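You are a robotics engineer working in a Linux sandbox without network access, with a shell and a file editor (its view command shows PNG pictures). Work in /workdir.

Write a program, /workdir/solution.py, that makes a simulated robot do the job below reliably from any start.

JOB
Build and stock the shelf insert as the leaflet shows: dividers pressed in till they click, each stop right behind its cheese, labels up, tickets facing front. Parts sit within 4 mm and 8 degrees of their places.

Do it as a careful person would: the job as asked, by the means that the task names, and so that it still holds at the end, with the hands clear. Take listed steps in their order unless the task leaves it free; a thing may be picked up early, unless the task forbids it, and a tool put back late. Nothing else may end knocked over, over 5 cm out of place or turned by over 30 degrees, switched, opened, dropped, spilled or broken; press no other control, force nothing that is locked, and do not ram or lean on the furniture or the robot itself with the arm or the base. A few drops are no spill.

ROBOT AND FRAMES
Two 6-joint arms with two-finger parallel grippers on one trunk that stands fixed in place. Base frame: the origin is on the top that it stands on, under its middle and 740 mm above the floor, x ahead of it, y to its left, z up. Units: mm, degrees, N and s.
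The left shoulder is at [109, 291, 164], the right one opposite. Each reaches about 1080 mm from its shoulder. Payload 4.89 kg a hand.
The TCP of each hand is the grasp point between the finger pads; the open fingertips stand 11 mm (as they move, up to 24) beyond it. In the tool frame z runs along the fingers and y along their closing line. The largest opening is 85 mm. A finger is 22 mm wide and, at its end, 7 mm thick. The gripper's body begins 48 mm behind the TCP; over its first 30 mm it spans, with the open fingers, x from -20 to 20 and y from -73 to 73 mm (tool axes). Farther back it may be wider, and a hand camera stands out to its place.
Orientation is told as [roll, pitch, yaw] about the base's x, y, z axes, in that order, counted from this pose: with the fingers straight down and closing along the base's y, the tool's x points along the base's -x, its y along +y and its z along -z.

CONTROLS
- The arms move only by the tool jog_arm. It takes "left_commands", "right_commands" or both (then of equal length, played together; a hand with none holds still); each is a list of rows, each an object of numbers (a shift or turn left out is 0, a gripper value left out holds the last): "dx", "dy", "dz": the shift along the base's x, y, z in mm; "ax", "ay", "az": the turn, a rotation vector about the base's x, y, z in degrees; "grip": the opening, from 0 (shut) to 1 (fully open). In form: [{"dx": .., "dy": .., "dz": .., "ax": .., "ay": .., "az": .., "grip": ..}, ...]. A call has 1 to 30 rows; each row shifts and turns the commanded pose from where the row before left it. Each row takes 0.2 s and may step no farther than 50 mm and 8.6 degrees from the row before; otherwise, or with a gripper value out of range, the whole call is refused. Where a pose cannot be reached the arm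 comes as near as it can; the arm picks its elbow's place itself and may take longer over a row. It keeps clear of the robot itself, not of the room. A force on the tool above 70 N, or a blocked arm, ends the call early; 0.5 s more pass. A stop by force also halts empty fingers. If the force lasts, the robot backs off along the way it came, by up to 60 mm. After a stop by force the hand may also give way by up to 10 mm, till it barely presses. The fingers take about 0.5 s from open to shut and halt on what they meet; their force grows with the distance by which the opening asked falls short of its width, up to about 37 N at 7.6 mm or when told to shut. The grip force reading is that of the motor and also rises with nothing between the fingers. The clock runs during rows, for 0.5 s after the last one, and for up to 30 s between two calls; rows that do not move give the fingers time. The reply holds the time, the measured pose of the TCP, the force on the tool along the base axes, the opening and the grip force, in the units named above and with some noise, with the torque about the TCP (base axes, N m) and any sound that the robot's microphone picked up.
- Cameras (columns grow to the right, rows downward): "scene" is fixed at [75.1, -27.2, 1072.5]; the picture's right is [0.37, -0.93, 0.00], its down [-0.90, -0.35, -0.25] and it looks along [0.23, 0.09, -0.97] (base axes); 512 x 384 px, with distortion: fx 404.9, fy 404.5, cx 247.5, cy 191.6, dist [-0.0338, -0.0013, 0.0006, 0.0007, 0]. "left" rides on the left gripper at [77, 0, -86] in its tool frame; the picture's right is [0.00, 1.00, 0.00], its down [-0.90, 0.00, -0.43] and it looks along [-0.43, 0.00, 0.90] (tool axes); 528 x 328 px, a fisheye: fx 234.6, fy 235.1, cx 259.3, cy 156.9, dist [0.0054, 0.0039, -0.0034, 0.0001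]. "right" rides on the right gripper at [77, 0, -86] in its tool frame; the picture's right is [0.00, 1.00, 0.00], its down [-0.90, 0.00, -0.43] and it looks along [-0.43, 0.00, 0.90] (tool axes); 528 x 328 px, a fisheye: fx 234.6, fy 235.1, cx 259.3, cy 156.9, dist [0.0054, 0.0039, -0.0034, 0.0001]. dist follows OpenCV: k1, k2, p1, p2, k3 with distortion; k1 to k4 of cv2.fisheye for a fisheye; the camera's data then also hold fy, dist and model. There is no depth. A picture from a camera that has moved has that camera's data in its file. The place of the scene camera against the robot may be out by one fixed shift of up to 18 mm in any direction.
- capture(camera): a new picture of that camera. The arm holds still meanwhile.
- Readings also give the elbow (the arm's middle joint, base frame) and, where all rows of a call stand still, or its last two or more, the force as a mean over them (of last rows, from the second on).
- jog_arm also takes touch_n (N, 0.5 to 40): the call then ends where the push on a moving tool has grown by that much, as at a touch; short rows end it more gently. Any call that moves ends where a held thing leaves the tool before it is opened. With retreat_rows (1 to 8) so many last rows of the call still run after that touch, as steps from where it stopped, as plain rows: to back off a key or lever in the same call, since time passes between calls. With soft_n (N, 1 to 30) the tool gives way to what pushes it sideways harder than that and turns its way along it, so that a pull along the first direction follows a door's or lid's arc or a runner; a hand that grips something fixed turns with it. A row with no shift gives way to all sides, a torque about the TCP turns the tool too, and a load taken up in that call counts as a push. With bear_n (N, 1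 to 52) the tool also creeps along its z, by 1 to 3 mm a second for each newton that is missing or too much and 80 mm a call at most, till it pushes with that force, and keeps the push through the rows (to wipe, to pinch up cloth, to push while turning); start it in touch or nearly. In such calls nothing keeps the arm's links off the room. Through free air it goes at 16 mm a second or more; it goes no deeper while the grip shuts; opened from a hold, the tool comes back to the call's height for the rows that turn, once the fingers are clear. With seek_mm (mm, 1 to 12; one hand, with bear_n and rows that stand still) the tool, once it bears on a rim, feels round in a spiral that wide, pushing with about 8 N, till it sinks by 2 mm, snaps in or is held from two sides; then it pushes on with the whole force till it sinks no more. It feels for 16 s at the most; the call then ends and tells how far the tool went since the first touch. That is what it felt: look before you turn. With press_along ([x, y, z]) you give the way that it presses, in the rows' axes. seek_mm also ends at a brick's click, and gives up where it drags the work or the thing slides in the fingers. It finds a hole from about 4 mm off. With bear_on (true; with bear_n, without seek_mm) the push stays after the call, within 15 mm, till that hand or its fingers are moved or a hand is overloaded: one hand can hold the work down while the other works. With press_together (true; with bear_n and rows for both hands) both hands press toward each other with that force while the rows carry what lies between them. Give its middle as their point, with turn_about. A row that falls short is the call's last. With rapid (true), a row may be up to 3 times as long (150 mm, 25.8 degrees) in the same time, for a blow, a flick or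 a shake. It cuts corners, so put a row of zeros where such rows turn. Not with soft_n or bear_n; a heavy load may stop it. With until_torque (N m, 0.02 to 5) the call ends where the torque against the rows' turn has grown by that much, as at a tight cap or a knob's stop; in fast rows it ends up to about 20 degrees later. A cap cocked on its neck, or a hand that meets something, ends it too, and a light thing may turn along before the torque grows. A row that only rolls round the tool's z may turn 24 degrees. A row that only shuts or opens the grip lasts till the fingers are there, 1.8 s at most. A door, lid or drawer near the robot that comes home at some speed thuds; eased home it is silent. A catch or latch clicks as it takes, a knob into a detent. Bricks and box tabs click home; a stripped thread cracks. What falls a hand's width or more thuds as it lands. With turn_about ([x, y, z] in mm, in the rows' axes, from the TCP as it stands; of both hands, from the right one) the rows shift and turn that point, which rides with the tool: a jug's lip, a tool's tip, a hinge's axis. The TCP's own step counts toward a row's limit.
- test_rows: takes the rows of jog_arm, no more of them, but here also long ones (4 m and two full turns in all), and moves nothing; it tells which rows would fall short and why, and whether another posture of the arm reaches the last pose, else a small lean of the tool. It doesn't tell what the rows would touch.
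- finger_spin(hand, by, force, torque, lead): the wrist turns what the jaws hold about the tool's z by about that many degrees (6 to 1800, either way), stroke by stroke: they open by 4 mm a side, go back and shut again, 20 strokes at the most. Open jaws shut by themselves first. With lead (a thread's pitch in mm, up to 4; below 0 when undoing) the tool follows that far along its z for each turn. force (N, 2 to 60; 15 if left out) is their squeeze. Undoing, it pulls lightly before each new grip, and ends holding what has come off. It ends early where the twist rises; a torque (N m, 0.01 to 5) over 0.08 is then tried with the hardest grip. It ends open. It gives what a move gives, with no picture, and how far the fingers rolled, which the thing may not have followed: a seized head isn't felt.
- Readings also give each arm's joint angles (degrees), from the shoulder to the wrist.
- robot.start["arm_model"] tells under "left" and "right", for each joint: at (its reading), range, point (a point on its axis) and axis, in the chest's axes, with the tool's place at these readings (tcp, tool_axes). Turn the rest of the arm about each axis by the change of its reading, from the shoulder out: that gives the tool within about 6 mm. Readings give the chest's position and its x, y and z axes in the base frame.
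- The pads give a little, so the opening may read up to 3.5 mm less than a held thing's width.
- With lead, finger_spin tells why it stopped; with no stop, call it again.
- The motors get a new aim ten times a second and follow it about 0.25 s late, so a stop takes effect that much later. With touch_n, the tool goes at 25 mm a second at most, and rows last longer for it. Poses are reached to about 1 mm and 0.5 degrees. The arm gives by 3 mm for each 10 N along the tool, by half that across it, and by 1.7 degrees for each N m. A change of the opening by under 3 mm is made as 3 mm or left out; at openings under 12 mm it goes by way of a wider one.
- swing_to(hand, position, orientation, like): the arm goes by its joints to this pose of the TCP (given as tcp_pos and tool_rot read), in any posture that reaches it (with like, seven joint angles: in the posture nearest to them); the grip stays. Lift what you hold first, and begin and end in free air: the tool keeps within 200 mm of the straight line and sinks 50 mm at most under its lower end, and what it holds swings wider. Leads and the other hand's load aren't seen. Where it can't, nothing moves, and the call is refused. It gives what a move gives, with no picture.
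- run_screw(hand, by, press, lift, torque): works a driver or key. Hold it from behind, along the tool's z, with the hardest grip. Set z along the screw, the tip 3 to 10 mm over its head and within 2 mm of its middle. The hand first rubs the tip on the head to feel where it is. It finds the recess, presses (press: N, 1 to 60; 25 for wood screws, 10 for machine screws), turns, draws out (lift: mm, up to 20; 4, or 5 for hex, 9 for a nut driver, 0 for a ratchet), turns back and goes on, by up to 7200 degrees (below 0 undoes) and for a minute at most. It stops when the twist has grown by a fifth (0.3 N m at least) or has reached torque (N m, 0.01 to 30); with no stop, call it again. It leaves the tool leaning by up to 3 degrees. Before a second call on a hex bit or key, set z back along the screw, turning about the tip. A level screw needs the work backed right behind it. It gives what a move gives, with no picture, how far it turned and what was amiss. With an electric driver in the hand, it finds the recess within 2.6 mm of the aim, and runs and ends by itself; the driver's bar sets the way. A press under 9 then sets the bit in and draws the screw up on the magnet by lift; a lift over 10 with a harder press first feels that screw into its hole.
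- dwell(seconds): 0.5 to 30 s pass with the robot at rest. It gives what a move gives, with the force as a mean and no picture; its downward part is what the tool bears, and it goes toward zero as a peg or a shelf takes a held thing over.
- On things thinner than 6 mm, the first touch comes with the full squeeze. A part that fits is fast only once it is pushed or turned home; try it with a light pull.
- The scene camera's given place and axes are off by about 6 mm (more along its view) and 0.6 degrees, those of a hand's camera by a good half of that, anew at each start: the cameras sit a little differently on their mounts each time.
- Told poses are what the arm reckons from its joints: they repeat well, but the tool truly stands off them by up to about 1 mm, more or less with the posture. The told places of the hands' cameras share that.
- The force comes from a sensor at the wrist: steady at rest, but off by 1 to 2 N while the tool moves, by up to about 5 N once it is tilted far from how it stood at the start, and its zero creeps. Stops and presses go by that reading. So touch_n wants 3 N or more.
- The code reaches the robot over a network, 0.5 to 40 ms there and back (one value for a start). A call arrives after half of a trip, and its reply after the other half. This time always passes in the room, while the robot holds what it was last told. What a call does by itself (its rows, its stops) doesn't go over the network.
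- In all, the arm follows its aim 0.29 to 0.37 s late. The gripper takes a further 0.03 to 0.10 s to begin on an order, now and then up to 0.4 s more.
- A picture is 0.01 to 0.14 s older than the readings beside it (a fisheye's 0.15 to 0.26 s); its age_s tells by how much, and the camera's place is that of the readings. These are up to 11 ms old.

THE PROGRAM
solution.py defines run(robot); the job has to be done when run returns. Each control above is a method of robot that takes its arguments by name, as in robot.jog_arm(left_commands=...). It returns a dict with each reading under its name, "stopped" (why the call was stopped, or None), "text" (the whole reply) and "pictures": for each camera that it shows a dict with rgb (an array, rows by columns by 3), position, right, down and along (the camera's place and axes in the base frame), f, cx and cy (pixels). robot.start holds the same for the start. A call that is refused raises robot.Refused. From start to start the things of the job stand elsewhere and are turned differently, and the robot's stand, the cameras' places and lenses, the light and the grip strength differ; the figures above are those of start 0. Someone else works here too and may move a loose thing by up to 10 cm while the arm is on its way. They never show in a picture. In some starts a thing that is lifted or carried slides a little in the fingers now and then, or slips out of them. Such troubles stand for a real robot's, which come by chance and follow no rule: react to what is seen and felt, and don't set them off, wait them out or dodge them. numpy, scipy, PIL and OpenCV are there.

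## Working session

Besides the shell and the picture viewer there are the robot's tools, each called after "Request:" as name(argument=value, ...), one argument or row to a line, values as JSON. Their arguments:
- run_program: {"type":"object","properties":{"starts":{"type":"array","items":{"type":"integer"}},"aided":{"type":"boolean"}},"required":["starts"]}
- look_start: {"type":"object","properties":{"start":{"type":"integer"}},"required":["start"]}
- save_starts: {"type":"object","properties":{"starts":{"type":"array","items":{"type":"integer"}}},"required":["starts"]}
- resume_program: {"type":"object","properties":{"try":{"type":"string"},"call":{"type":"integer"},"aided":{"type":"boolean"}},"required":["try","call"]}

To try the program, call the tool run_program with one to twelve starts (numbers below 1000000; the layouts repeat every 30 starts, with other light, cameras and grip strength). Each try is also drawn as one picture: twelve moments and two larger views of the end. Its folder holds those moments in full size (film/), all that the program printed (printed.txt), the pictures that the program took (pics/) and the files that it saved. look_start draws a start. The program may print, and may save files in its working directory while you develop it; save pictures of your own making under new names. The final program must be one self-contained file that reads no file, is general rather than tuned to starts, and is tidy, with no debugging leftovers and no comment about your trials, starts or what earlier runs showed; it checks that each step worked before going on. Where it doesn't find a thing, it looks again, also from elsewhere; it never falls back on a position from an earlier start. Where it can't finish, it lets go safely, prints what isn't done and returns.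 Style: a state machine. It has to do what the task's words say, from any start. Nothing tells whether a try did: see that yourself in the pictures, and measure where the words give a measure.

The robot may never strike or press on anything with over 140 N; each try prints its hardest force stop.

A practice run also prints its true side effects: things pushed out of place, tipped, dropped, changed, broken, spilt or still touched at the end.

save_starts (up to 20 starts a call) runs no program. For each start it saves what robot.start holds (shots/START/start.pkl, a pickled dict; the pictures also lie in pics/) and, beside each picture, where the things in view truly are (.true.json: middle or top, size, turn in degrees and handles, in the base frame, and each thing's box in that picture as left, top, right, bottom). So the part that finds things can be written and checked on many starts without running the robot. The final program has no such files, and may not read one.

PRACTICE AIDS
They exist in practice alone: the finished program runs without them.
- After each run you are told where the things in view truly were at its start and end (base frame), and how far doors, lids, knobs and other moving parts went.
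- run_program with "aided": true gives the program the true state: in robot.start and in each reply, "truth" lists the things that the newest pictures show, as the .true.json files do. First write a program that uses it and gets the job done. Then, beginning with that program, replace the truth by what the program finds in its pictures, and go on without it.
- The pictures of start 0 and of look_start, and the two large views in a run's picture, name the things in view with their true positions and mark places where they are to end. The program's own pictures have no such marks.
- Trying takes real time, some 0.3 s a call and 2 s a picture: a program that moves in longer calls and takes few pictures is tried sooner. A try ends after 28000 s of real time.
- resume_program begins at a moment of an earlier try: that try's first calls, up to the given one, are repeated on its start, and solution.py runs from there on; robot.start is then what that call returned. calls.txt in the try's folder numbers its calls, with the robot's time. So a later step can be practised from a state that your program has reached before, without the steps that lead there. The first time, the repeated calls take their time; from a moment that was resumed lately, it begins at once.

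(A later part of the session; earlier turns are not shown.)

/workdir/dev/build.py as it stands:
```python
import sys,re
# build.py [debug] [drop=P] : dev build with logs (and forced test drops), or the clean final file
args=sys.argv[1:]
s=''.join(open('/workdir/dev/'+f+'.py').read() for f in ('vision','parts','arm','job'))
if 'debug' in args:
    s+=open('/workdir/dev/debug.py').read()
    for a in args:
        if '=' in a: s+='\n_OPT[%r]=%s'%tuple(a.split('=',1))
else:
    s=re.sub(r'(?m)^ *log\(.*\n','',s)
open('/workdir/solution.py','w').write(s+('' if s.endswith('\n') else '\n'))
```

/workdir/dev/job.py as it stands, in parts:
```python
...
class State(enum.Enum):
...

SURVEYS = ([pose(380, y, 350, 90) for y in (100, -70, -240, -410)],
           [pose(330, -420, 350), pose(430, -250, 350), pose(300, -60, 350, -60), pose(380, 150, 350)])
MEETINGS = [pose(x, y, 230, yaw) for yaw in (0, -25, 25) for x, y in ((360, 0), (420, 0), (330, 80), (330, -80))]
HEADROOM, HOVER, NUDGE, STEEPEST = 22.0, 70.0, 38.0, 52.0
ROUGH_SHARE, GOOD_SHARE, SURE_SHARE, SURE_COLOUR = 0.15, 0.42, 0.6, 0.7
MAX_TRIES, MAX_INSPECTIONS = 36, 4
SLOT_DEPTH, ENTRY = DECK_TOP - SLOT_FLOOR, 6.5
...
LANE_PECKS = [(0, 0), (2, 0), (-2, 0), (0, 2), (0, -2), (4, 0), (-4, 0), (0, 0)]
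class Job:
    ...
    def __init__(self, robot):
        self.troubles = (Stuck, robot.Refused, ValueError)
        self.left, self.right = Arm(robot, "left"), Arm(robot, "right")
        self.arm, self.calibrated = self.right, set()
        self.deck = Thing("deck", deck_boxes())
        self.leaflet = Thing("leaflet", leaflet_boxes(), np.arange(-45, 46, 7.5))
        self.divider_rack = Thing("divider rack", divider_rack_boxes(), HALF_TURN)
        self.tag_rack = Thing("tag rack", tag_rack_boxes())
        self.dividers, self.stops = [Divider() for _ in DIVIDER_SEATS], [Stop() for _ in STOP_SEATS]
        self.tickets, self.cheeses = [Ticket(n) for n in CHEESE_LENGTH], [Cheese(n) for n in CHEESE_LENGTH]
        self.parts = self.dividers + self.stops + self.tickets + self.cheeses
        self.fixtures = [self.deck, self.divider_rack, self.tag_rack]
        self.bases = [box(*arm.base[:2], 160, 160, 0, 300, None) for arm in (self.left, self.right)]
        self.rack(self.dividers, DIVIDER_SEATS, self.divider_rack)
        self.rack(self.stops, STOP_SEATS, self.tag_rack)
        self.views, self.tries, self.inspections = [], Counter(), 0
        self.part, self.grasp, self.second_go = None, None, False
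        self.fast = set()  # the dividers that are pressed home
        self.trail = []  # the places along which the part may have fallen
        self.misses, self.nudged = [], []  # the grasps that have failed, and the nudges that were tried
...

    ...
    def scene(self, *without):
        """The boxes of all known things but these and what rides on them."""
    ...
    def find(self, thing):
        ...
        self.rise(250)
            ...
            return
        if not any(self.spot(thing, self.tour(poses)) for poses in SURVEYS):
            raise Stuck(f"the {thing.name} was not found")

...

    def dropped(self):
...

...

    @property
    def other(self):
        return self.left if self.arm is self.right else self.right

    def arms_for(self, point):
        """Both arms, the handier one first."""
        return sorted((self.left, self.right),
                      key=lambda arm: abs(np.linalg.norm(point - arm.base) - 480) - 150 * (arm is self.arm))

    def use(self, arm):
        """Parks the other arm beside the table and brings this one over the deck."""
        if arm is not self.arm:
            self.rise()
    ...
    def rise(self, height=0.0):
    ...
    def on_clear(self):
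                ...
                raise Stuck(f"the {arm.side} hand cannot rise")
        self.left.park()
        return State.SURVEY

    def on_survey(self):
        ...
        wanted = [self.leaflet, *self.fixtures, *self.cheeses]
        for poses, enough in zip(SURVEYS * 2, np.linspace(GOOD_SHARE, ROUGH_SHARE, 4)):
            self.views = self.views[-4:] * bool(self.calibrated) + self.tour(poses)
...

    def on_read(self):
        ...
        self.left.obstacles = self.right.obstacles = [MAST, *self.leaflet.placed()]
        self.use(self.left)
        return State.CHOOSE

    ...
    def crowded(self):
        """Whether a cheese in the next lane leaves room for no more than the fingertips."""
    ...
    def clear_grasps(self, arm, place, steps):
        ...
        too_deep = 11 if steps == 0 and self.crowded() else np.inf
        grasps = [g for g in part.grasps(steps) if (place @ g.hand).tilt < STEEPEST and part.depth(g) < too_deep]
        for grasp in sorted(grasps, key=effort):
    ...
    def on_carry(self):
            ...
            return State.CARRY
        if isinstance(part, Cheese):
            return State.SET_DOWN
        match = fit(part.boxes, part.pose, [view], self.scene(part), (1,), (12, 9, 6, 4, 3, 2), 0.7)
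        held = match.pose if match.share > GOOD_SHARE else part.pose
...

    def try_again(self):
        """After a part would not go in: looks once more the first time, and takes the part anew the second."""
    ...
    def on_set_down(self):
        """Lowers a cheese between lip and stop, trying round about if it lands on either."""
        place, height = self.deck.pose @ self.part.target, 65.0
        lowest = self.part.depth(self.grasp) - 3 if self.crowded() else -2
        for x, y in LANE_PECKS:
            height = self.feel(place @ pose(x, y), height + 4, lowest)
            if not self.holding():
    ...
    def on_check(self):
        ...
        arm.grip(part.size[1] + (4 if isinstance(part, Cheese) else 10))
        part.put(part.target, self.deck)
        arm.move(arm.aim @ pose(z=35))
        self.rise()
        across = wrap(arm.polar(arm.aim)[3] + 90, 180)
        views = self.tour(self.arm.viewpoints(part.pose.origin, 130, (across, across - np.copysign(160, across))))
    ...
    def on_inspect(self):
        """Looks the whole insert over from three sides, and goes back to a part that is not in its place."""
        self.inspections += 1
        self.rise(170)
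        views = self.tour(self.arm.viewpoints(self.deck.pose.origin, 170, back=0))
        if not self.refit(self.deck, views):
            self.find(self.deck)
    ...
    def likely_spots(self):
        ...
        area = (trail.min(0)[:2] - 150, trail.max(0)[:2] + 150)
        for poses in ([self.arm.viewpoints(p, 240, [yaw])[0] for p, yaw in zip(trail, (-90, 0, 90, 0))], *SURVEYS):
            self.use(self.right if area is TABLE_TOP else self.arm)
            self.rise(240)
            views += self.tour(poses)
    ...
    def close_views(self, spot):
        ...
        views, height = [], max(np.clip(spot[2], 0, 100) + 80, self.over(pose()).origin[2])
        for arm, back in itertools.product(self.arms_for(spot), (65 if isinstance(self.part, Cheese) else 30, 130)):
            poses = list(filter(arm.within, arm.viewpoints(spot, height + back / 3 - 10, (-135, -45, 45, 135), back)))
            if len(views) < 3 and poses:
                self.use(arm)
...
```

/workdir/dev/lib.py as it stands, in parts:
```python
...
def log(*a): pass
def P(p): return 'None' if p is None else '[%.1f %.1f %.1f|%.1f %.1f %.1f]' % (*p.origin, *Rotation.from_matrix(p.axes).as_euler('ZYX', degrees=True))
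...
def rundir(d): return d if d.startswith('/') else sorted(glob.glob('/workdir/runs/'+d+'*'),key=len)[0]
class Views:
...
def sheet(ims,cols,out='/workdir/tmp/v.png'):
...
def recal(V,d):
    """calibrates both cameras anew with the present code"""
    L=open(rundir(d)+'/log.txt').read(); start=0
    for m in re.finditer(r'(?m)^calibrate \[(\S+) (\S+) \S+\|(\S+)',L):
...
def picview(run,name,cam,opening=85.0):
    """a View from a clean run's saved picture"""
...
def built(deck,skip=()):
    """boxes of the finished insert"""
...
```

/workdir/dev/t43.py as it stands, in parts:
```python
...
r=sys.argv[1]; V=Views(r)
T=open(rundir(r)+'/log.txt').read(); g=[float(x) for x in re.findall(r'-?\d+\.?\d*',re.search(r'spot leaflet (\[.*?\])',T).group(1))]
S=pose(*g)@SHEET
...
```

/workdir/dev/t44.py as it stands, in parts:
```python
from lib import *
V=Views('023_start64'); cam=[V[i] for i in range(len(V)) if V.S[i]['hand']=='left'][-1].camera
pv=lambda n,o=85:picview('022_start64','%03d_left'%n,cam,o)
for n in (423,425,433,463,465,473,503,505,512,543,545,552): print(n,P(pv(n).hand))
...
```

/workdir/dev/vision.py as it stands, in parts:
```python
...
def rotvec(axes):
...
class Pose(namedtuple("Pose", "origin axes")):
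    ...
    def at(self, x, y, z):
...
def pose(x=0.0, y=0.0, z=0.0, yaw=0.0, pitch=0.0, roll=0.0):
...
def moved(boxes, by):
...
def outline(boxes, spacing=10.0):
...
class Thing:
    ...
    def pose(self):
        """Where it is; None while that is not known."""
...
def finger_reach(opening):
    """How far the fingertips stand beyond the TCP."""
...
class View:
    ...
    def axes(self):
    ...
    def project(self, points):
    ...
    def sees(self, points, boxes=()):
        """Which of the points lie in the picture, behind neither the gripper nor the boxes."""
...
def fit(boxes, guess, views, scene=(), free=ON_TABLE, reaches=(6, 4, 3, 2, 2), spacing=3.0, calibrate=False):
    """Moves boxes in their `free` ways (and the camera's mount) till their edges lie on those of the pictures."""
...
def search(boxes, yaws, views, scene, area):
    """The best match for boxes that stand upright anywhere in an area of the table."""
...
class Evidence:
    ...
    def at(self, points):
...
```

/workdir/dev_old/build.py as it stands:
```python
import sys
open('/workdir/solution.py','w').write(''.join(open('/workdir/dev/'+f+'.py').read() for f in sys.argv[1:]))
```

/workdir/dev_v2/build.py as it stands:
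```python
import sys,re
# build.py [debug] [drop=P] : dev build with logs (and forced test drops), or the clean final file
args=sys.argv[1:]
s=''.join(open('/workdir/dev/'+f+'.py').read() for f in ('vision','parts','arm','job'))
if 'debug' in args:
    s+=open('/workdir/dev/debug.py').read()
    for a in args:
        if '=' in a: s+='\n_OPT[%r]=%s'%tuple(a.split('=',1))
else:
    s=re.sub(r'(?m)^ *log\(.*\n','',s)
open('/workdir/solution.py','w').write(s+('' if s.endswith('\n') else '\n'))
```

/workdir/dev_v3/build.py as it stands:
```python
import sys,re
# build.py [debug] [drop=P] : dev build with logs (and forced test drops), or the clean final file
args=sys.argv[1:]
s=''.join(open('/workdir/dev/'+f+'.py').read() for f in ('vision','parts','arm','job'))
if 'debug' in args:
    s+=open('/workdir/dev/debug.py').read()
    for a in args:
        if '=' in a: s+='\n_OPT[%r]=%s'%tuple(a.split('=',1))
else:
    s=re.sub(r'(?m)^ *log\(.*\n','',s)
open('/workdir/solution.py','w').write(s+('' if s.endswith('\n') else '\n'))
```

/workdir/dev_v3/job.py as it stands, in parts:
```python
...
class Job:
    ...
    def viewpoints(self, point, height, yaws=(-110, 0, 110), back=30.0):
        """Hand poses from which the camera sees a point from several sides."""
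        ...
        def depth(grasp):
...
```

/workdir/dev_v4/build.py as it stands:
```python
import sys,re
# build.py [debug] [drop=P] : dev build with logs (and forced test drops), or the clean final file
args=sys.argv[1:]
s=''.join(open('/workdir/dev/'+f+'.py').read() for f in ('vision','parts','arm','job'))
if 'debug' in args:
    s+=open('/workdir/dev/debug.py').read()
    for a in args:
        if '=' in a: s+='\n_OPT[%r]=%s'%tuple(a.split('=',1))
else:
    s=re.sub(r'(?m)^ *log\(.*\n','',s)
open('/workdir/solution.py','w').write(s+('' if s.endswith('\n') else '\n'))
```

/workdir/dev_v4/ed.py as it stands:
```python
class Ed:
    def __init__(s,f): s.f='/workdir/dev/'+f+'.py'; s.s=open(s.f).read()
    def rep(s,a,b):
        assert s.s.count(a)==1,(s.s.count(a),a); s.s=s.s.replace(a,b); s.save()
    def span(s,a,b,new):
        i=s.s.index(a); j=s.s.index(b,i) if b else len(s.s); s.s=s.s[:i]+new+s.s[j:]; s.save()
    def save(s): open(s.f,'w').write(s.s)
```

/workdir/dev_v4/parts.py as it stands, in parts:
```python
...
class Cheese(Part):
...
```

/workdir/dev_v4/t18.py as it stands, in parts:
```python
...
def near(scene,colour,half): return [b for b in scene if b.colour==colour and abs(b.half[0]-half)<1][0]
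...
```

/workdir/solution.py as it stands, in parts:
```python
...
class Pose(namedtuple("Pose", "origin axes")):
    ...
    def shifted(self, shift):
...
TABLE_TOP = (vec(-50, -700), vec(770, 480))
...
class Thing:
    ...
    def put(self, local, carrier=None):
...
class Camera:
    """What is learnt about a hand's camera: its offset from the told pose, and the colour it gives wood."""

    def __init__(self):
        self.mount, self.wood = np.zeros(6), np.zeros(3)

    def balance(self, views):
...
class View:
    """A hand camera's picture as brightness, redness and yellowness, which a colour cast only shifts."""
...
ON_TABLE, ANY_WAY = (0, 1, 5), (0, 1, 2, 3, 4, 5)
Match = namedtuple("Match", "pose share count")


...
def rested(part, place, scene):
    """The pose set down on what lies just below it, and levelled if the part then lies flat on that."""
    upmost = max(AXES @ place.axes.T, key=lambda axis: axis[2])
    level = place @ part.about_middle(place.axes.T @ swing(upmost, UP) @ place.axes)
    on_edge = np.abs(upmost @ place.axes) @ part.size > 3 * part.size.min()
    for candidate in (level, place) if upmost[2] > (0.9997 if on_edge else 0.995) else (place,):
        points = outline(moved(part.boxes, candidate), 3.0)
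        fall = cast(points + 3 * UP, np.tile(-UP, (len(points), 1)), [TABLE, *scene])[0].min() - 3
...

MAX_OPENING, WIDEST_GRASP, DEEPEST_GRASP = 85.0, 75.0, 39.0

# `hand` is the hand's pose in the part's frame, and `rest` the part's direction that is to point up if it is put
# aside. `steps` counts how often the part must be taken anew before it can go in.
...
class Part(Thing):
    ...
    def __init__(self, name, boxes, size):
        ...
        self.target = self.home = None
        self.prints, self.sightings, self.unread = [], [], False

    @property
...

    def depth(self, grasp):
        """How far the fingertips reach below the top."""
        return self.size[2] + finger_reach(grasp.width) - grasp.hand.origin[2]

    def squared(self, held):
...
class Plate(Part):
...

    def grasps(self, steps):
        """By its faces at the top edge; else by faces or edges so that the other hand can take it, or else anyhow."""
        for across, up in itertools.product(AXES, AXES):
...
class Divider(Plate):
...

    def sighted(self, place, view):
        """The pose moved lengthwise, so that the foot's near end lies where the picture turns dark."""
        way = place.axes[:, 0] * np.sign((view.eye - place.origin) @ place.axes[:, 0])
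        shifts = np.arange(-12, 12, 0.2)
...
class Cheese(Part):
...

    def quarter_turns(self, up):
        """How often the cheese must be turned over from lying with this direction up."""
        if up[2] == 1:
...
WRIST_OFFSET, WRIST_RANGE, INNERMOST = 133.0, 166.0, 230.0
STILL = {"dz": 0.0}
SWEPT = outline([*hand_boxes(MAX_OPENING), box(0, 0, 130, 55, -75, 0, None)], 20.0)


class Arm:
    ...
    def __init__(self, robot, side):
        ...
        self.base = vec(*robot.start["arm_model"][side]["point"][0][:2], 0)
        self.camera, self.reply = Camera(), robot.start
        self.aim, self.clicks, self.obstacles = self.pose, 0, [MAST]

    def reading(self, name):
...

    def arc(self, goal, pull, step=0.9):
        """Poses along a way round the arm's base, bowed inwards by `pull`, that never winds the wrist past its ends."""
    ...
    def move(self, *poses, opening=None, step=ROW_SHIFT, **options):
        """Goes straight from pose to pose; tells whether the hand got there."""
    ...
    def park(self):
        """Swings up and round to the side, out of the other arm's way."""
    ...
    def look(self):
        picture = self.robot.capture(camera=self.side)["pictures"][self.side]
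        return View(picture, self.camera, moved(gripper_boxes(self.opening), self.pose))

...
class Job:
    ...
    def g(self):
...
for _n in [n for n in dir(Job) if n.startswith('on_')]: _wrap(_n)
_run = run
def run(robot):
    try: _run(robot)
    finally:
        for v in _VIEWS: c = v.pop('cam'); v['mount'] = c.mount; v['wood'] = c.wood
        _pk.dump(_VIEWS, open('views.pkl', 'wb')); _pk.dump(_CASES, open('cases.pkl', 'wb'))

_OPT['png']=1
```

View /workdir/tmp/v.png

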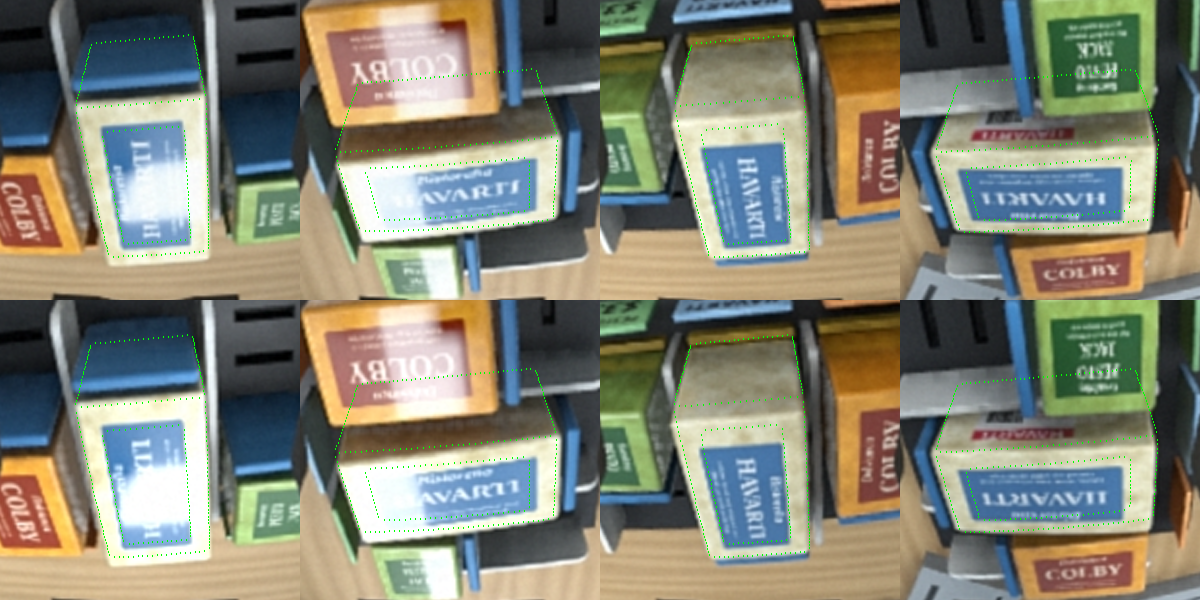

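```bash
cd /workdir/dev; cat > t45.py <<'E'
from lib import *
V=Views('023_start64'); cam=[V[i] for i in range(len(V)) if V.S[i]['hand']=='left'][-1].camera
pv=lambda n,o=85:picview('022_start64','%03d_left'%n,cam,o)
deck=pose(344.2,-140); sc=built(deck,['havarti']); c=Cheese('havarti'); ims=[]
T=open(rundir('023_start64')+'/log.txt').read(); k=int(re.search(r'## carry havarti cpu.*?look (\d+)',T,re.S).group(1))
for v,d in ((pv(433,51),10),(V[k],10),(pv(473,51),5.5)):
    p=v.hand@pose(z=-(60-d+finger_reach(53)))
    for free in ((0,),(0,2),(0,2,4)):
        m=fit(moved(c.boxes,pose(z=-60)),p@pose(z=60),[v],sc,free,(12,9,6,4,3,2),1.0); print(free,P(~(p@pose(z=60))@m.pose),round(m.share,2),m.count)
    im=np.ascontiguousarray(v.picture['rgb']).copy(); W=outline(moved(c.boxes,p),1.5); W=W[v.sees(W,moved(c.boxes,p))]
    for u in np.rint(v.project(W)).astype(int): im[u[1],u[0]]=(255,0,0)
    ims.append(im[:,50:470])
sheet(ims,3)
print(T[T.index('## approach havarti cpu'):][:2500])
E
python3 t45.py | cut -c1-200
```

```text
(0,) [-1.6 0.0 -0.0|0.0 0.0 0.0] 0.76 599
(0, 2) [-1.6 0.0 -1.0|0.0 0.0 0.0] 0.8 599
(0, 2, 4) [-2.3 0.0 -1.2|0.0 -0.7 0.0] 0.81 600
(0,) [1.2 -0.0 -0.0|0.0 0.0 0.0] 0.79 605
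(0, 2) [1.2 0.0 -0.8|0.0 0.0 0.0] 0.77 605
(0, 2, 4) [0.6 0.0 -1.0|-0.0 -0.9 0.0] 0.79 605
(0,) [-1.3 0.0 0.0|0.0 0.0 0.0] 0.46 604
(0, 2) [-1.4 0.0 2.4|0.0 0.0 0.0] 0.47 601
(0, 2, 4) [0.8 0.0 1.7|0.0 4.1 0.0] 0.8 599
## approach havarti cpu 35
plan havarti left [515.5 -98.8 70.1|-78.0 0.0 0.0] steps 0 cost 2 width 53.0 [0.0 0.0 70.1|0.0 0.0 0.0]
   jog l 23  [515.9 -98.3 139.8|-78.0 0.1 -0.1] w 71.8 0.0 F [-0.1, -0.5, -0.8] t 644.1 
   jog l 3  [515.8 -98.3 139.9|-77.9 0.1 -0.1] w 71.8 0.0 F [-0.2, -0.7, -1.0] t 645.4 
   jog l 3 {'touch_n': 10} [515.8 -98.3 139.8|-77.9 0.1 -0.1] w 71.8 0.0 F [-0.1, -0.6, -0.8] t 646.7 
   look 72 l
refit havarti [0.7 -1.2 0.0|-0.1 0.0 0.0] 0.87 166
   jog l 3 {'touch_n': 10} [516.4 -100.4 106.4|-77.9 0.1 -0.1] w 71.4 0.1 F [0.6, -0.4, -0.7] t 649.2 
   look 73 l
refit havarti [-0.4 1.6 0.0|-0.0 0.0 0.0] 0.91 166
## grasp havarti cpu 36
   jog l 4 {'touch_n': 8} [516.1 -98.0 70.0|-77.9 0.1 -0.1] w 71.4 0.1 F [0.2, 0.0, -0.6] t 651.9 
   jog l 3  [516.1 -97.9 70.2|-78.0 0.0 -0.1] w 52.6 35.1 F [-0.4, -0.3, 0.8] t 654.1 
take True 52.6
   jog l 3  [516.0 -97.9 85.1|-77.9 0.1 -0.1] w 52.6 35.7 F [0.1, -0.6, -4.0] t 655.3 
   jog l 4  [516.1 -98.2 169.9|-77.9 0.1 -0.1] w 52.6 35.4 F [0.4, -0.4, -4.3] t 656.8 
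## carry havarti cpu 36
   jog l 13  [343.8 -140.6 169.5|-0.2 -0.1 -0.1] w 52.6 35.5 F [0.4, 0.1, -4.1] t 660.1 
   jog l 3  [343.8 -140.7 163.3|-0.2 -0.1 -0.1] w 52.6 35.4 F [0.0, -0.4, -4.0] t 661.4 
   look 74 l
refit deck [-0.2 -0.3 0.0|-0.0 0.0 0.0] 0.8 1112
## set_down havarti cpu 36
   jog l 4  [343.8 -140.7 157.0|-0.2 -0.1 -0.1] w 52.6 35.8 F [0.7, -0.2, -3.6] t 663.2 
   jog l 23 {'touch_n': 5} [343.7 -140.9 94.3|-0.2 -0.1 -0.1] w 52.6 35.6 F [0.5, -0.1, -3.5] t 668.5 
at [0.1 -0.0 6.1|-0.3 -0.1 -0.1]
## check havarti cpu 36
   jog l 3  [343.9 -141.2 94.5|-0.2 -0.1 -0.1] w 57.7 0.0 F [0.4, 0.0, -0.6] t 669.9 
   jog l 3  [343.6 -140.8 129.0|-0.2 -0.1 -0.1] w 57.7 0.1 F [0.5, -0.9, -0.8] t 671.2 
   jog l 15  [344.4 -111.2 129.2|-89.7 -0.1 0.0] w 57.7 0.0 F [0.6, -0.5, -0.1] t 675.0 
   look 75 l
   jog l 25  [334.3 -168.6 129.8|70.1 -0.2 0.1] w 57.7 0.0 F [0.1, -0.3, -0.7] t 680.8 
   look 76 l
refit deck [0.1 0.1 0.0|0.0 0.0 0.0] 0.79 2427
verify havarti [0.2 0.2 -0.2|-0.5 0.3 0.5] 0.85 431
## choose havarti cpu 37
## inspect  cpu 37
   jog l 3  [333.7 -168.5 169.6|70.1 0.0 -0.2] w 57.7 0.1 F [0.3, -0.7, -0.8] t 682.7 
   jog l 30  [343.1 -144.5 169.0|-140.0 -0.1 0.0] w 57.7 0.0 F [0.1, -0.8, -0.3] t 689.5 
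   jog l 5  [343.7 -142.3 170.0|-160.7 -0.1 0.0] w 57.7 0.1 F [0.5, -0.9, -0.5] t 691.1 
   look 77 l
   jog l 18  [344.3 -140.8 169.8|-51.1 -0.3 0.0] w 57.7 0.0 F [0.0, -0.6, -0.4] t 695.5 
   look 78 l
   jog l 18  [344
```

View /workdir/tmp/v.png

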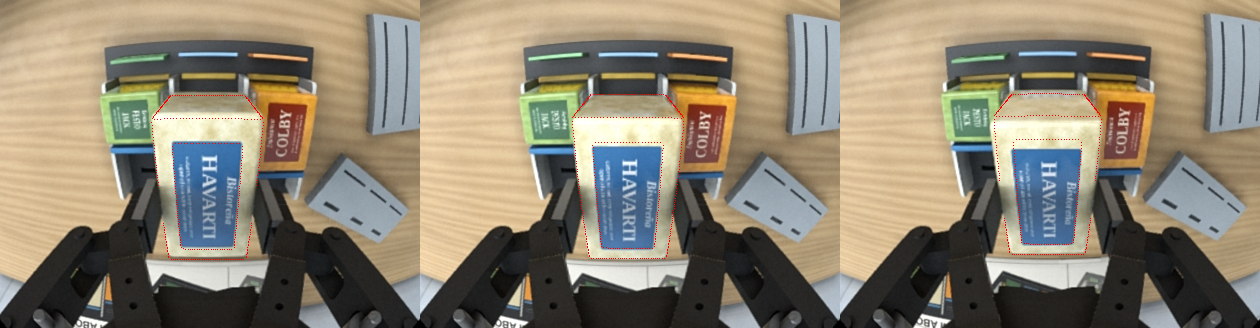

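```bash
cd /workdir/dev; cat > t46.py <<'E'
from lib import *
from multiprocessing import Pool
num=lambda s:[float(x) for x in re.findall(r'-?\d+\.?\d*',s)]
def one(r):
    V=Views(r); T=open(r+'/log.txt').read(); out=[]
    deck=pose(*num(re.findall(r'(?m)^calibrate (\[.*?\])',T)[-1]))
    for n in ('pesto','colby','havarti'):
        for m in re.finditer(r'(?m)^plan %s (left|right) \[.*?\] steps 0 .*width 53.0 (\[.*?\])\n'%n,T):
            seg=T[m.end():]; seg=seg[:seg.index('## choose') if '## choose' in seg else None]
            k=re.search(r'## carry.*?look (\d+).*?\nat (\[.*?\])\n## check.*?verify \w+ (\[.*?\]) (\S+)',seg,re.S)
            if not k or '## approach' in seg or 'DROP' in seg or 'SLIP' in seg: continue
            v=V[int(k.group(1))]; c=Cheese(n); h=num(m.group(2))[2]
            p=v.hand@pose(z=-h)
            sc=built(deck,['havarti'] if n=='havarti' else ['havarti','colby'] if n=='colby' else ['havarti','colby','pesto'])
            res=[]
            for free in ((0,2),(0,2,4)):
                f=fit(c.boxes,p,[v],sc,free,(12,9,6,4,3,2),1.0); e=~p@f.pose; res+=[e.origin[0],e.origin[2],rotvec(e.axes)[1],f.share]
            sgn=np.sign(p.axes[0,0]); at=num(k.group(2)); ver=num(k.group(3))
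            out.append((n,os.path.basename(r)[:11],sgn,*res,ver[0]-at[0]*(1 if abs(at[3])<90 else 1),at[2],ver[2]))
    return out
R=[d for p in ('020','021','023') for d in sorted(glob.glob('/workdir/runs/%s_*'%p)) if not d.endswith('023_start57')]
O=sum(Pool(4).map(one,R),[])
for n in ('pesto','colby','havarti'):
    A=np.array([o[2:] for o in O if o[0]==n]); print(n,len(A))
    print(' mean',A[:,1:].mean(0),'\n sd  ',A[:,1:].std(0),'\n min ',A[:,1:].min(0),'\n max ',A[:,1:].max(0))
    print(' resid sd: none %.2f  xz %.2f  xzp %.2f'%(A[:,9].std(),(A[:,9]-A[:,0]*A[:,1]).std(),(A[:,9]-A[:,0]*A[:,5]).std()),'signs',A[:,0].sum(),'resid mean',(A[:,9]-A[:,0]*A[:,1]).mean().round(2),(A[:,9]-A[:,0]*A[:,5]).mean().round(2))
E
python3 t46.py
```

```text
pesto 15
 mean [ 0.21 -0.4   0.    0.96  0.19 -0.54  0.09  0.95  0.13  4.05  0.18] 
 sd   [ 0.34  0.45  0.    0.03  0.37  0.53  0.31  0.04  0.52 14.04  0.27] 
 min  [-0.44 -1.51  0.    0.88 -0.64 -1.87 -0.43  0.85 -0.7  -0.1  -0.3 ] 
 max  [ 0.72  0.33  0.    0.99  0.71  0.39  0.5   0.99  1.1  56.5   0.6 ]
 resid sd: none 0.52  xz 0.68  xzp 0.66 signs 15.0 resid mean -0.08 -0.06
colby 15
 mean [ 0.02 -0.64  0.    0.93  0.09 -0.61 -0.07  0.93 -0.17  0.06  0.03] 
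 sd   [0.35 0.68 0.   0.04 0.41 0.72 0.39 0.04 0.53 0.16 0.15] 
 min  [-0.85 -2.44  0.    0.84 -0.9  -2.51 -0.66  0.83 -1.4  -0.3  -0.3 ] 
 max  [0.59 0.26 0.   0.97 0.66 0.35 0.75 0.98 1.   0.3  0.2 ]
 resid sd: none 0.53  xz 0.60  xzp 0.59 signs 15.0 resid mean -0.19 -0.25
havarti 14
 mean [ 0.88 -0.86  0.    0.73  1.04 -1.06 -0.57  0.74  0.36  6.16 -0.24] 
 sd   [0.77 1.29 0.   0.09 0.94 1.08 0.79 0.09 0.88 0.23 0.17] 
 min  [-0.9  -4.19  0.    0.5  -1.47 -3.93 -1.34  0.49 -1.2   5.8  -0.5 ] 
 max  [1.91 1.46 0.   0.84 2.4  0.55 1.21 0.87 2.   6.7  0.1 ]
 resid sd: none 0.88  xz 0.65  xzp 0.88 signs 14.0 resid mean -0.52 -0.68
```

```bash
cd /workdir; python3 - <<'E'
import glob,cv2,numpy as np,os
for d in sorted(glob.glob('runs/022_*'))+sorted(glob.glob('runs/020_*')):
    o=[]
    for s in ('left','right'):
        fs=sorted(glob.glob(d+'/pics/*_%s.png'%s),key=lambda f:int(os.path.basename(f).split('_')[0]))
        a=np.array([(cv2.imread(f).max(2)>250).mean() for f in fs])*100
        o.append('%s start %4.1f mean %4.1f max %4.1f'%(s[0],a[0],a.mean(),a.max()))
    print(os.path.basename(d),' | '.join(o))
for n in (1009,1022): print(n,[round((cv2.imread('shots/%d/pics/000_%s.png'%(n,s)).max(2)>250).mean()*100,1) for s in ('left','right')])
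E
```

```text
022_start49 l start  0.0 mean  0.0 max  0.2 | r start  0.0 mean  0.0 max  0.1
022_start50 l start  0.0 mean  0.0 max  0.4 | r start  0.0 mean  0.1 max  0.5
022_start51 l start  0.0 mean  0.0 max  0.8 | r start  0.3 mean  0.1 max  1.2
022_start52 l start  0.0 mean  0.1 max  0.8 | r start 15.0 mean  5.3 max 26.8
022_start53 l start  0.0 mean  0.0 max  0.0 | r start  0.0 mean  0.0 max  0.1
022_start54 l start  0.0 mean  0.0 max  0.5 | r start  0.3 mean  0.0 max  0.3
022_start57 l start  0.0 mean  0.0 max  0.0 | r start 64.8 mean 57.9 max 69.0
022_start58 l start  0.0 mean  0.0 max  0.4 | r start  0.0 mean  0.0 max  0.0
022_start59 l start  0.0 mean  0.0 max  0.6 | r start  0.0 mean  0.0 max  0.0
022_start60 l start  0.0 mean  0.0 max  0.1 | r start  0.0 mean  0.0 max  0.0
022_start61 l start  0.0 mean  0.0 max  0.2 | r start  0.0 mean  0.0 max  0.0
022_start64 l start  0.1 mean  0.7 max  4.7 | r start  5.6 mean  0.9 max  5.6
020_start32 l start  0.0 mean  0.0 max  0.2 | r start  0.1 mean  0.0 max  0.1
020_start38 l start  0.0 mean  0.0 max  0.3 | r start  0.0 mean  0.0 max  0.2
020_start39 l start  0.0 mean  0.0 max  0.0 | r start  0.0 mean  0.0 max  0.0
020_start40 l start  0.0 mean  0.0 max  0.0 | r start  0.3 mean  0.1 max  0.5
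020_start41 l start  0.0 mean  0.1 max  1.1 | r start  0.0 mean  0.0 max  0.2
020_start42 l start  0.0 mean  0.0 max  0.4 | r start  0.0 mean  0.0 max  0.2
020_start43 l start  0.0 mean  0.1 max  0.6 | r start  0.0 mean  0.0 max  0.0
020_start44 l start  0.0 mean  0.1 max  0.8 | r start  0.5 mean  0.1 max  0.5
1009 [np.float64(0.0), np.float64(13.4)]
1022 [np.float64(20.6), np.float64(0.5)]
```

```bash
cd /workdir; cp -r dev dev_v5; cd dev; python3 - <<'E'
from ed import Ed
e=Ed('vision')
e.rep('''    """What is learnt about a hand's camera: its offset from the told pose, and the colour it gives wood."""

    def __init__(self):
        self.mount, self.wood = np.zeros(6), np.zeros(3)
''','''    """What is learnt about a hand's camera: its offset from the told pose, its colour of wood, its overexposure."""

    def __init__(self):
        self.mount, self.wood, self.dazzle = np.zeros(6), np.zeros(3), 0.0

    def meter(self, picture):
        """Keeps the largest share of overexposed pixels so far."""
        self.dazzle = max(self.dazzle, np.mean(np.max(picture["rgb"], -1) > 250))
''')
e.rep('''    on_edge = np.abs(upmost @ place.axes) @ part.size > 3 * part.size.min()
    for candidate in (level, place) if upmost[2] > (0.9997 if on_edge else 0.995) else (place,):
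''','''    thin = np.abs(upmost @ place.axes) @ part.size < 10
    for candidate in (level, place) if upmost[2] > np.cos(np.radians(5.7 if thin else 1.4)) else (place,):
''')
e.rep('''"""The pose set down on what lies just below it, and levelled if the part then lies flat on that."""''',
      '''"""The pose set down on what lies just below it, and levelled if its tilt is no more than the fit's error."""''')

e=Ed('arm')
e.rep('''        self.camera, self.reply = Camera(), robot.start
''','''        self.camera, self.reply = Camera(), robot.start
        self.camera.meter(robot.start["pictures"][side])
''')
e.rep('''        return View(picture, self.camera''','''        self.camera.meter(picture)
        return View(picture, self.camera''')
e.rep('''STILL = {"dz": 0.0}
''','''STILL = {"dz": 0.0}
SURVEY_MIDDLE, SURVEY_HEIGHT = -100.0, 350.0
SURVEYS = ([(380, y, 90) for y in (200, 30, -140, -310)], [(330, -320, 0), (430, -150, 0), (300, 40, -60), (380, 250, 0)])
''')
e.rep('''SURVEYS = ([(380, y, 90) for y in (200, 30, -140, -310)], [(330, -320, 0), (430, -150, 0), (300, 40, -60), (380, 250, 0)])
''','''SURVEYS = ([(380, y, 90) for y in (200, 30, -140, -310)],
           [(330, -320, 0), (430, -150, 0), (300, 40, -60), (380, 250, 0)])
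''')
e.rep('''    def arc(self, goal''','''    def surveys(self):
        """Two rounds of hand poses, each of which shows the whole table."""
        return [[pose(x, SURVEY_MIDDLE - self.sign * y, SURVEY_HEIGHT, -self.sign * yaw) for x, y, yaw in survey]
                for survey in SURVEYS]

    def arc(self, goal''')

e=Ed('parts')
e.rep('''    def depth(self, grasp):
        """How far the fingertips reach below the top."""
        return self.size[2] + finger_reach(grasp.width) - grasp.hand.origin[2]
''','''    def depth(self, hand):
        """How far the fingertips reach below the top, for a hand's pose in the part's frame."""
        return self.size[2] + finger_reach(self.size[1]) - hand.origin[2]
''')
e.rep('''        self.prints, self.sightings, self.unread = [], [], False
''','''        self.prints, self.sightings, self.unread, self.releases = [], [], False, 0
''')
e.rep('''    def grasps(self, steps):
        """By its faces at the top edge;''','''    def as_held(self, view, scene):
        """Its pose in the fingers, corrected across its faces from the hand's own picture."""
        match = fit(self.boxes, self.pose, [view], scene, (1,), HELD_REACHES, 0.7)
        return match.pose if match.share > GOOD_SHARE else self.pose

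    def grasps(self, steps):
        """By its faces at the top edge;''')
e.rep('''    def sighted(self, place, view):
        """The pose moved lengthwise, so that the foot's near end lies where the picture turns dark."""
''','''    def as_held(self, view, scene):
        """Also corrected lengthwise, so that the foot's near end lies where the picture turns dark."""
        place = super().as_held(view, scene)
''')
e.rep('''    def quarter_turns(self, up):
''','''    def as_held(self, view, scene):
        """Its pose in the fingers, corrected for any slide or tilt; half of a small shift is put down to the fit."""
        match = fit(self.boxes, self.pose, [view], scene, (0, 2, 4), HELD_REACHES, 1.0)
        doubt = np.clip((match.pose.origin - self.pose.origin) / 2, -1, 1)
        return match.pose.shifted(-doubt) if match.share > GOOD_SHARE else self.pose

    def quarter_turns(self, up):
''')
e.rep('''MAX_OPENING, WIDEST_GRASP, DEEPEST_GRASP = 85.0, 75.0, 39.0
''','''MAX_OPENING, WIDEST_GRASP, DEEPEST_GRASP = 85.0, 75.0, 39.0
HELD_REACHES = (12, 9, 6, 4, 3, 2)
''')
e=Ed('vision')
e.rep('''Match = namedtuple("Match", "pose share count")
''','''
# `share` tells how many of the `count` edge points that should show were found in their places.
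Match = namedtuple("Match", "pose share count")
ROUGH_SHARE, GOOD_SHARE, SURE_SHARE = 0.15, 0.42, 0.6
''')

e=Ed('job')
e.span('SURVEYS = (','MEETINGS','')
e.rep('''ROUGH_SHARE, GOOD_SHARE, SURE_SHARE, SURE_COLOUR = 0.15, 0.42, 0.6, 0.7
''','''SURE_COLOUR = 0.7
''')
e.rep('''        self.arm, self.calibrated = self.right, set()
''','''        self.arm, self.calibrated = self.scout, set()
''')
e.rep("for poses in SURVEYS):\n            raise","for poses in self.arm.surveys()):\n            raise")
e.rep('''    def arms_for(self, point):
        """Both arms, the handier one first."""
        return sorted((self.left, self.right),
                      key=lambda arm: abs(np.linalg.norm(point - arm.base) - 480) - 150 * (arm is self.arm))
''','''    @property
    def scout(self):
        """The arm that looks over the whole table: the right one, unless its camera is the more overexposed."""
        return self.left if self.right.camera.dazzle > self.left.camera.dazzle + 0.03 else self.right

    def arms_for(self, point):
        """Both arms, the better first: by reach, by how well its camera sees, and by which is at work already."""
        def drawback(arm):
            return abs(np.linalg.norm(point - arm.base) - 480) + 2500 * arm.camera.dazzle - 150 * (arm is self.arm)

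        return sorted((self.left, self.right), key=drawback)
''')
e.rep("        self.left.park()\n        return State.SURVEY","        self.other.park()\n        return State.SURVEY")
e.rep("zip(SURVEYS * 2,","zip(self.arm.surveys() * 2,")
e.rep("        self.use(self.left)\n        return State.CHOOSE","        self.use(self.other)\n        return State.CHOOSE")
e.rep('''        for poses in ([self.arm.viewpoints(p, 240, [yaw])[0] for p, yaw in zip(trail, (-90, 0, 90, 0))], *SURVEYS):
            self.use(self.right if area is TABLE_TOP else self.arm)
''','''        near = self.arms_for(trail[0])[0]
        along = [near.viewpoints(point, 240, [yaw])[0] for point, yaw in zip(trail, (-90, 0, 90, 0))]
        for arm, poses in [(near, along)] + [(self.scout, poses) for poses in self.scout.surveys()]:
            self.use(arm)
''')
e.rep('''        for arm, back in itertools.product(self.arms_for(spot), (65 if isinstance(self.part, Cheese) else 30, 130)):
            poses = list(filter(arm.within, arm.viewpoints(spot, height + back / 3 - 10, (-135, -45, 45, 135), back)))
''','''        nearest = 65 if isinstance(self.part, Cheese) else 30
        for arm, back in itertools.product(self.arms_for(spot), (nearest, 130, 190, 250)):
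            poses = list(filter(arm.within, arm.viewpoints(spot, height + back / 3 - 10, (-135, -45, 45, 135), back)))
''')
e.rep("and part.depth(g) < too_deep]","and part.depth(g.hand) < too_deep]")
e.span('''        if isinstance(part, Cheese):
            return State.SET_DOWN
''','''    def try_again''','''        held = part.as_held(view, self.scene(part))
        log("hold", P(~part.pose @ held), 1, 1)
        part.put(~arm.pose @ held, arm)
        return State.SET_DOWN if isinstance(part, Cheese) else State.INSERT

''')
e.span('''        """Lowers a cheese between lip''','''        for x, y in LANE_PECKS''','''        """Lowers a cheese between lip and stop, trying round about if it lands on either."""
        part, height = self.part, 65.0
        place = self.deck.pose @ part.target @ pose(min(part.releases, 2))  # A repeat keeps farther from the lip.
        lowest = part.depth(~part.local) - 3 if self.crowded() else -2
''')
e.rep('''        part.put(part.target, self.deck)
        arm.move(arm.aim @ pose(z=35))
''','''        part.put(part.target, self.deck)
        part.releases += 1
        arm.move(arm.aim @ pose(z=35))
''')
e.rep('''        self.inspections += 1
        self.rise(170)
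''','''        self.inspections += 1
        self.use(self.arms_for(self.deck.pose.origin)[0])
        self.rise(170)
''')
e=Ed('debug')
e.rep("_run = run\ndef run(robot):\n","""_run = run
def _burn(robot):
    def hit(pics):
        for side, gain in _OPT['burn'].items():
            if side in pics: pics[side]['rgb'] = np.uint8(np.clip(pics[side]['rgb'] * gain[side], 0, 255))
    gain = {}
    for side, level in _OPT['burn'].items(): gain[side] = level / np.percentile(robot.start['pictures'][side]['rgb'][:218, 105:422].max(2), 60)
    _OPT['burn'] = {side: gain for side in gain}
    hit(robot.start['pictures']); capture = robot.capture
    class Burnt:
        def __getattr__(self, name): return getattr(robot, name)
        def capture(self, camera):
            reply = capture(camera=camera); hit(reply['pictures']); return reply
    return Burnt()
def run(robot):
    if 'burn' in _OPT:
        if _OPT['burn'] == 'any':
            h = int(robot.start['pictures']['scene']['rgb'].sum()); _OPT['burn'] = {('left', 'right', 'right')[h % 3]: (260, 310, 360)[h // 3 % 3]}
        log('burn', _OPT['burn']); robot = _burn(robot)
""")
E
cd ..; python3 dev/build.py; awk 'length>120{print FILENAME": "FNR": "length}' solution.py; grep -n "SURVEYS\|\.depth(\|sighted" dev/{vision,parts,arm,job}.py | cut -c1-170; sed -n '/def on_carry/,/def try_again/p' dev/job.py
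```

```text
dev/arm.py:9:SURVEYS = ([(380, y, 90) for y in (200, 30, -140, -310)],
dev/arm.py:59:                for survey in SURVEYS]
dev/job.py:344:        grasps = [g for g in part.grasps(steps) if (place @ g.hand).tilt < STEEPEST and part.depth(g.hand) < too_deep]
dev/job.py:506:        lowest = part.depth(~part.local) - 3 if self.crowded() else -2
    def on_carry(self):
        """Brings the part over its place, and looks at the deck and at how the part sits in the fingers."""
        part, arm = self.part, self.arm
        self.count_try()
        self.rise()
        if not isinstance(part, (Divider, Ticket)):
            part.put(min((part.local, part.local @ pose(yaw=180)),
                         key=lambda held: abs(arm.polar(self.deck.pose @ part.target @ ~held)[3])), arm)
        arrived = self.go(self.hand_for(self.deck.pose @ part.target @ pose(z=60 if isinstance(part, Plate) else 75)))
        if not self.holding():
            return self.dropped()
        if not arrived:
            return State.PUT_ASIDE
        view = arm.look()
        if not self.refit(self.deck, [view]):
            self.find(self.deck)
            return State.CARRY
        held = part.as_held(view, self.scene(part))
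        log("hold", P(~part.pose @ held), 1, 1)
        part.put(~arm.pose @ held, arm)
        return State.SET_DOWN if isinstance(part, Cheese) else State.INSERT

    def try_again(self):
```

```bash
cd /workdir/dev; python3 t44.py | tail -8; cd ..; python3 dev/build.py debug
```

```text
verify [339.7 -141.3 21.9|-0.6 4.8 0.3] 0.8762537844925009
locate [339.7 -141.3 22.2|-0.7 4.8 0.4] 0.8544207976398747 0.933078165124034
refit [341.3 -141.3 22.2|-0.5 4.8 0.4] 0.7950552026700769 223
refit [341.2 -141.2 22.2|-0.5 4.8 0.4] 0.7657369594936533 223
verify [340.6 -141.3 21.9|-0.2 4.7 0.7] 0.8607183227244343
locate [340.5 -141.3 22.3|-0.3 4.8 0.7] 0.8339204992207803 0.9362540802211142
refit [341.4 -141.5 22.3|-0.0 4.8 0.7] 0.7849482755739392 223
refit [341.5 -141.6 22.3|-0.2 4.8 0.7] 0.7515791686791943 223
```

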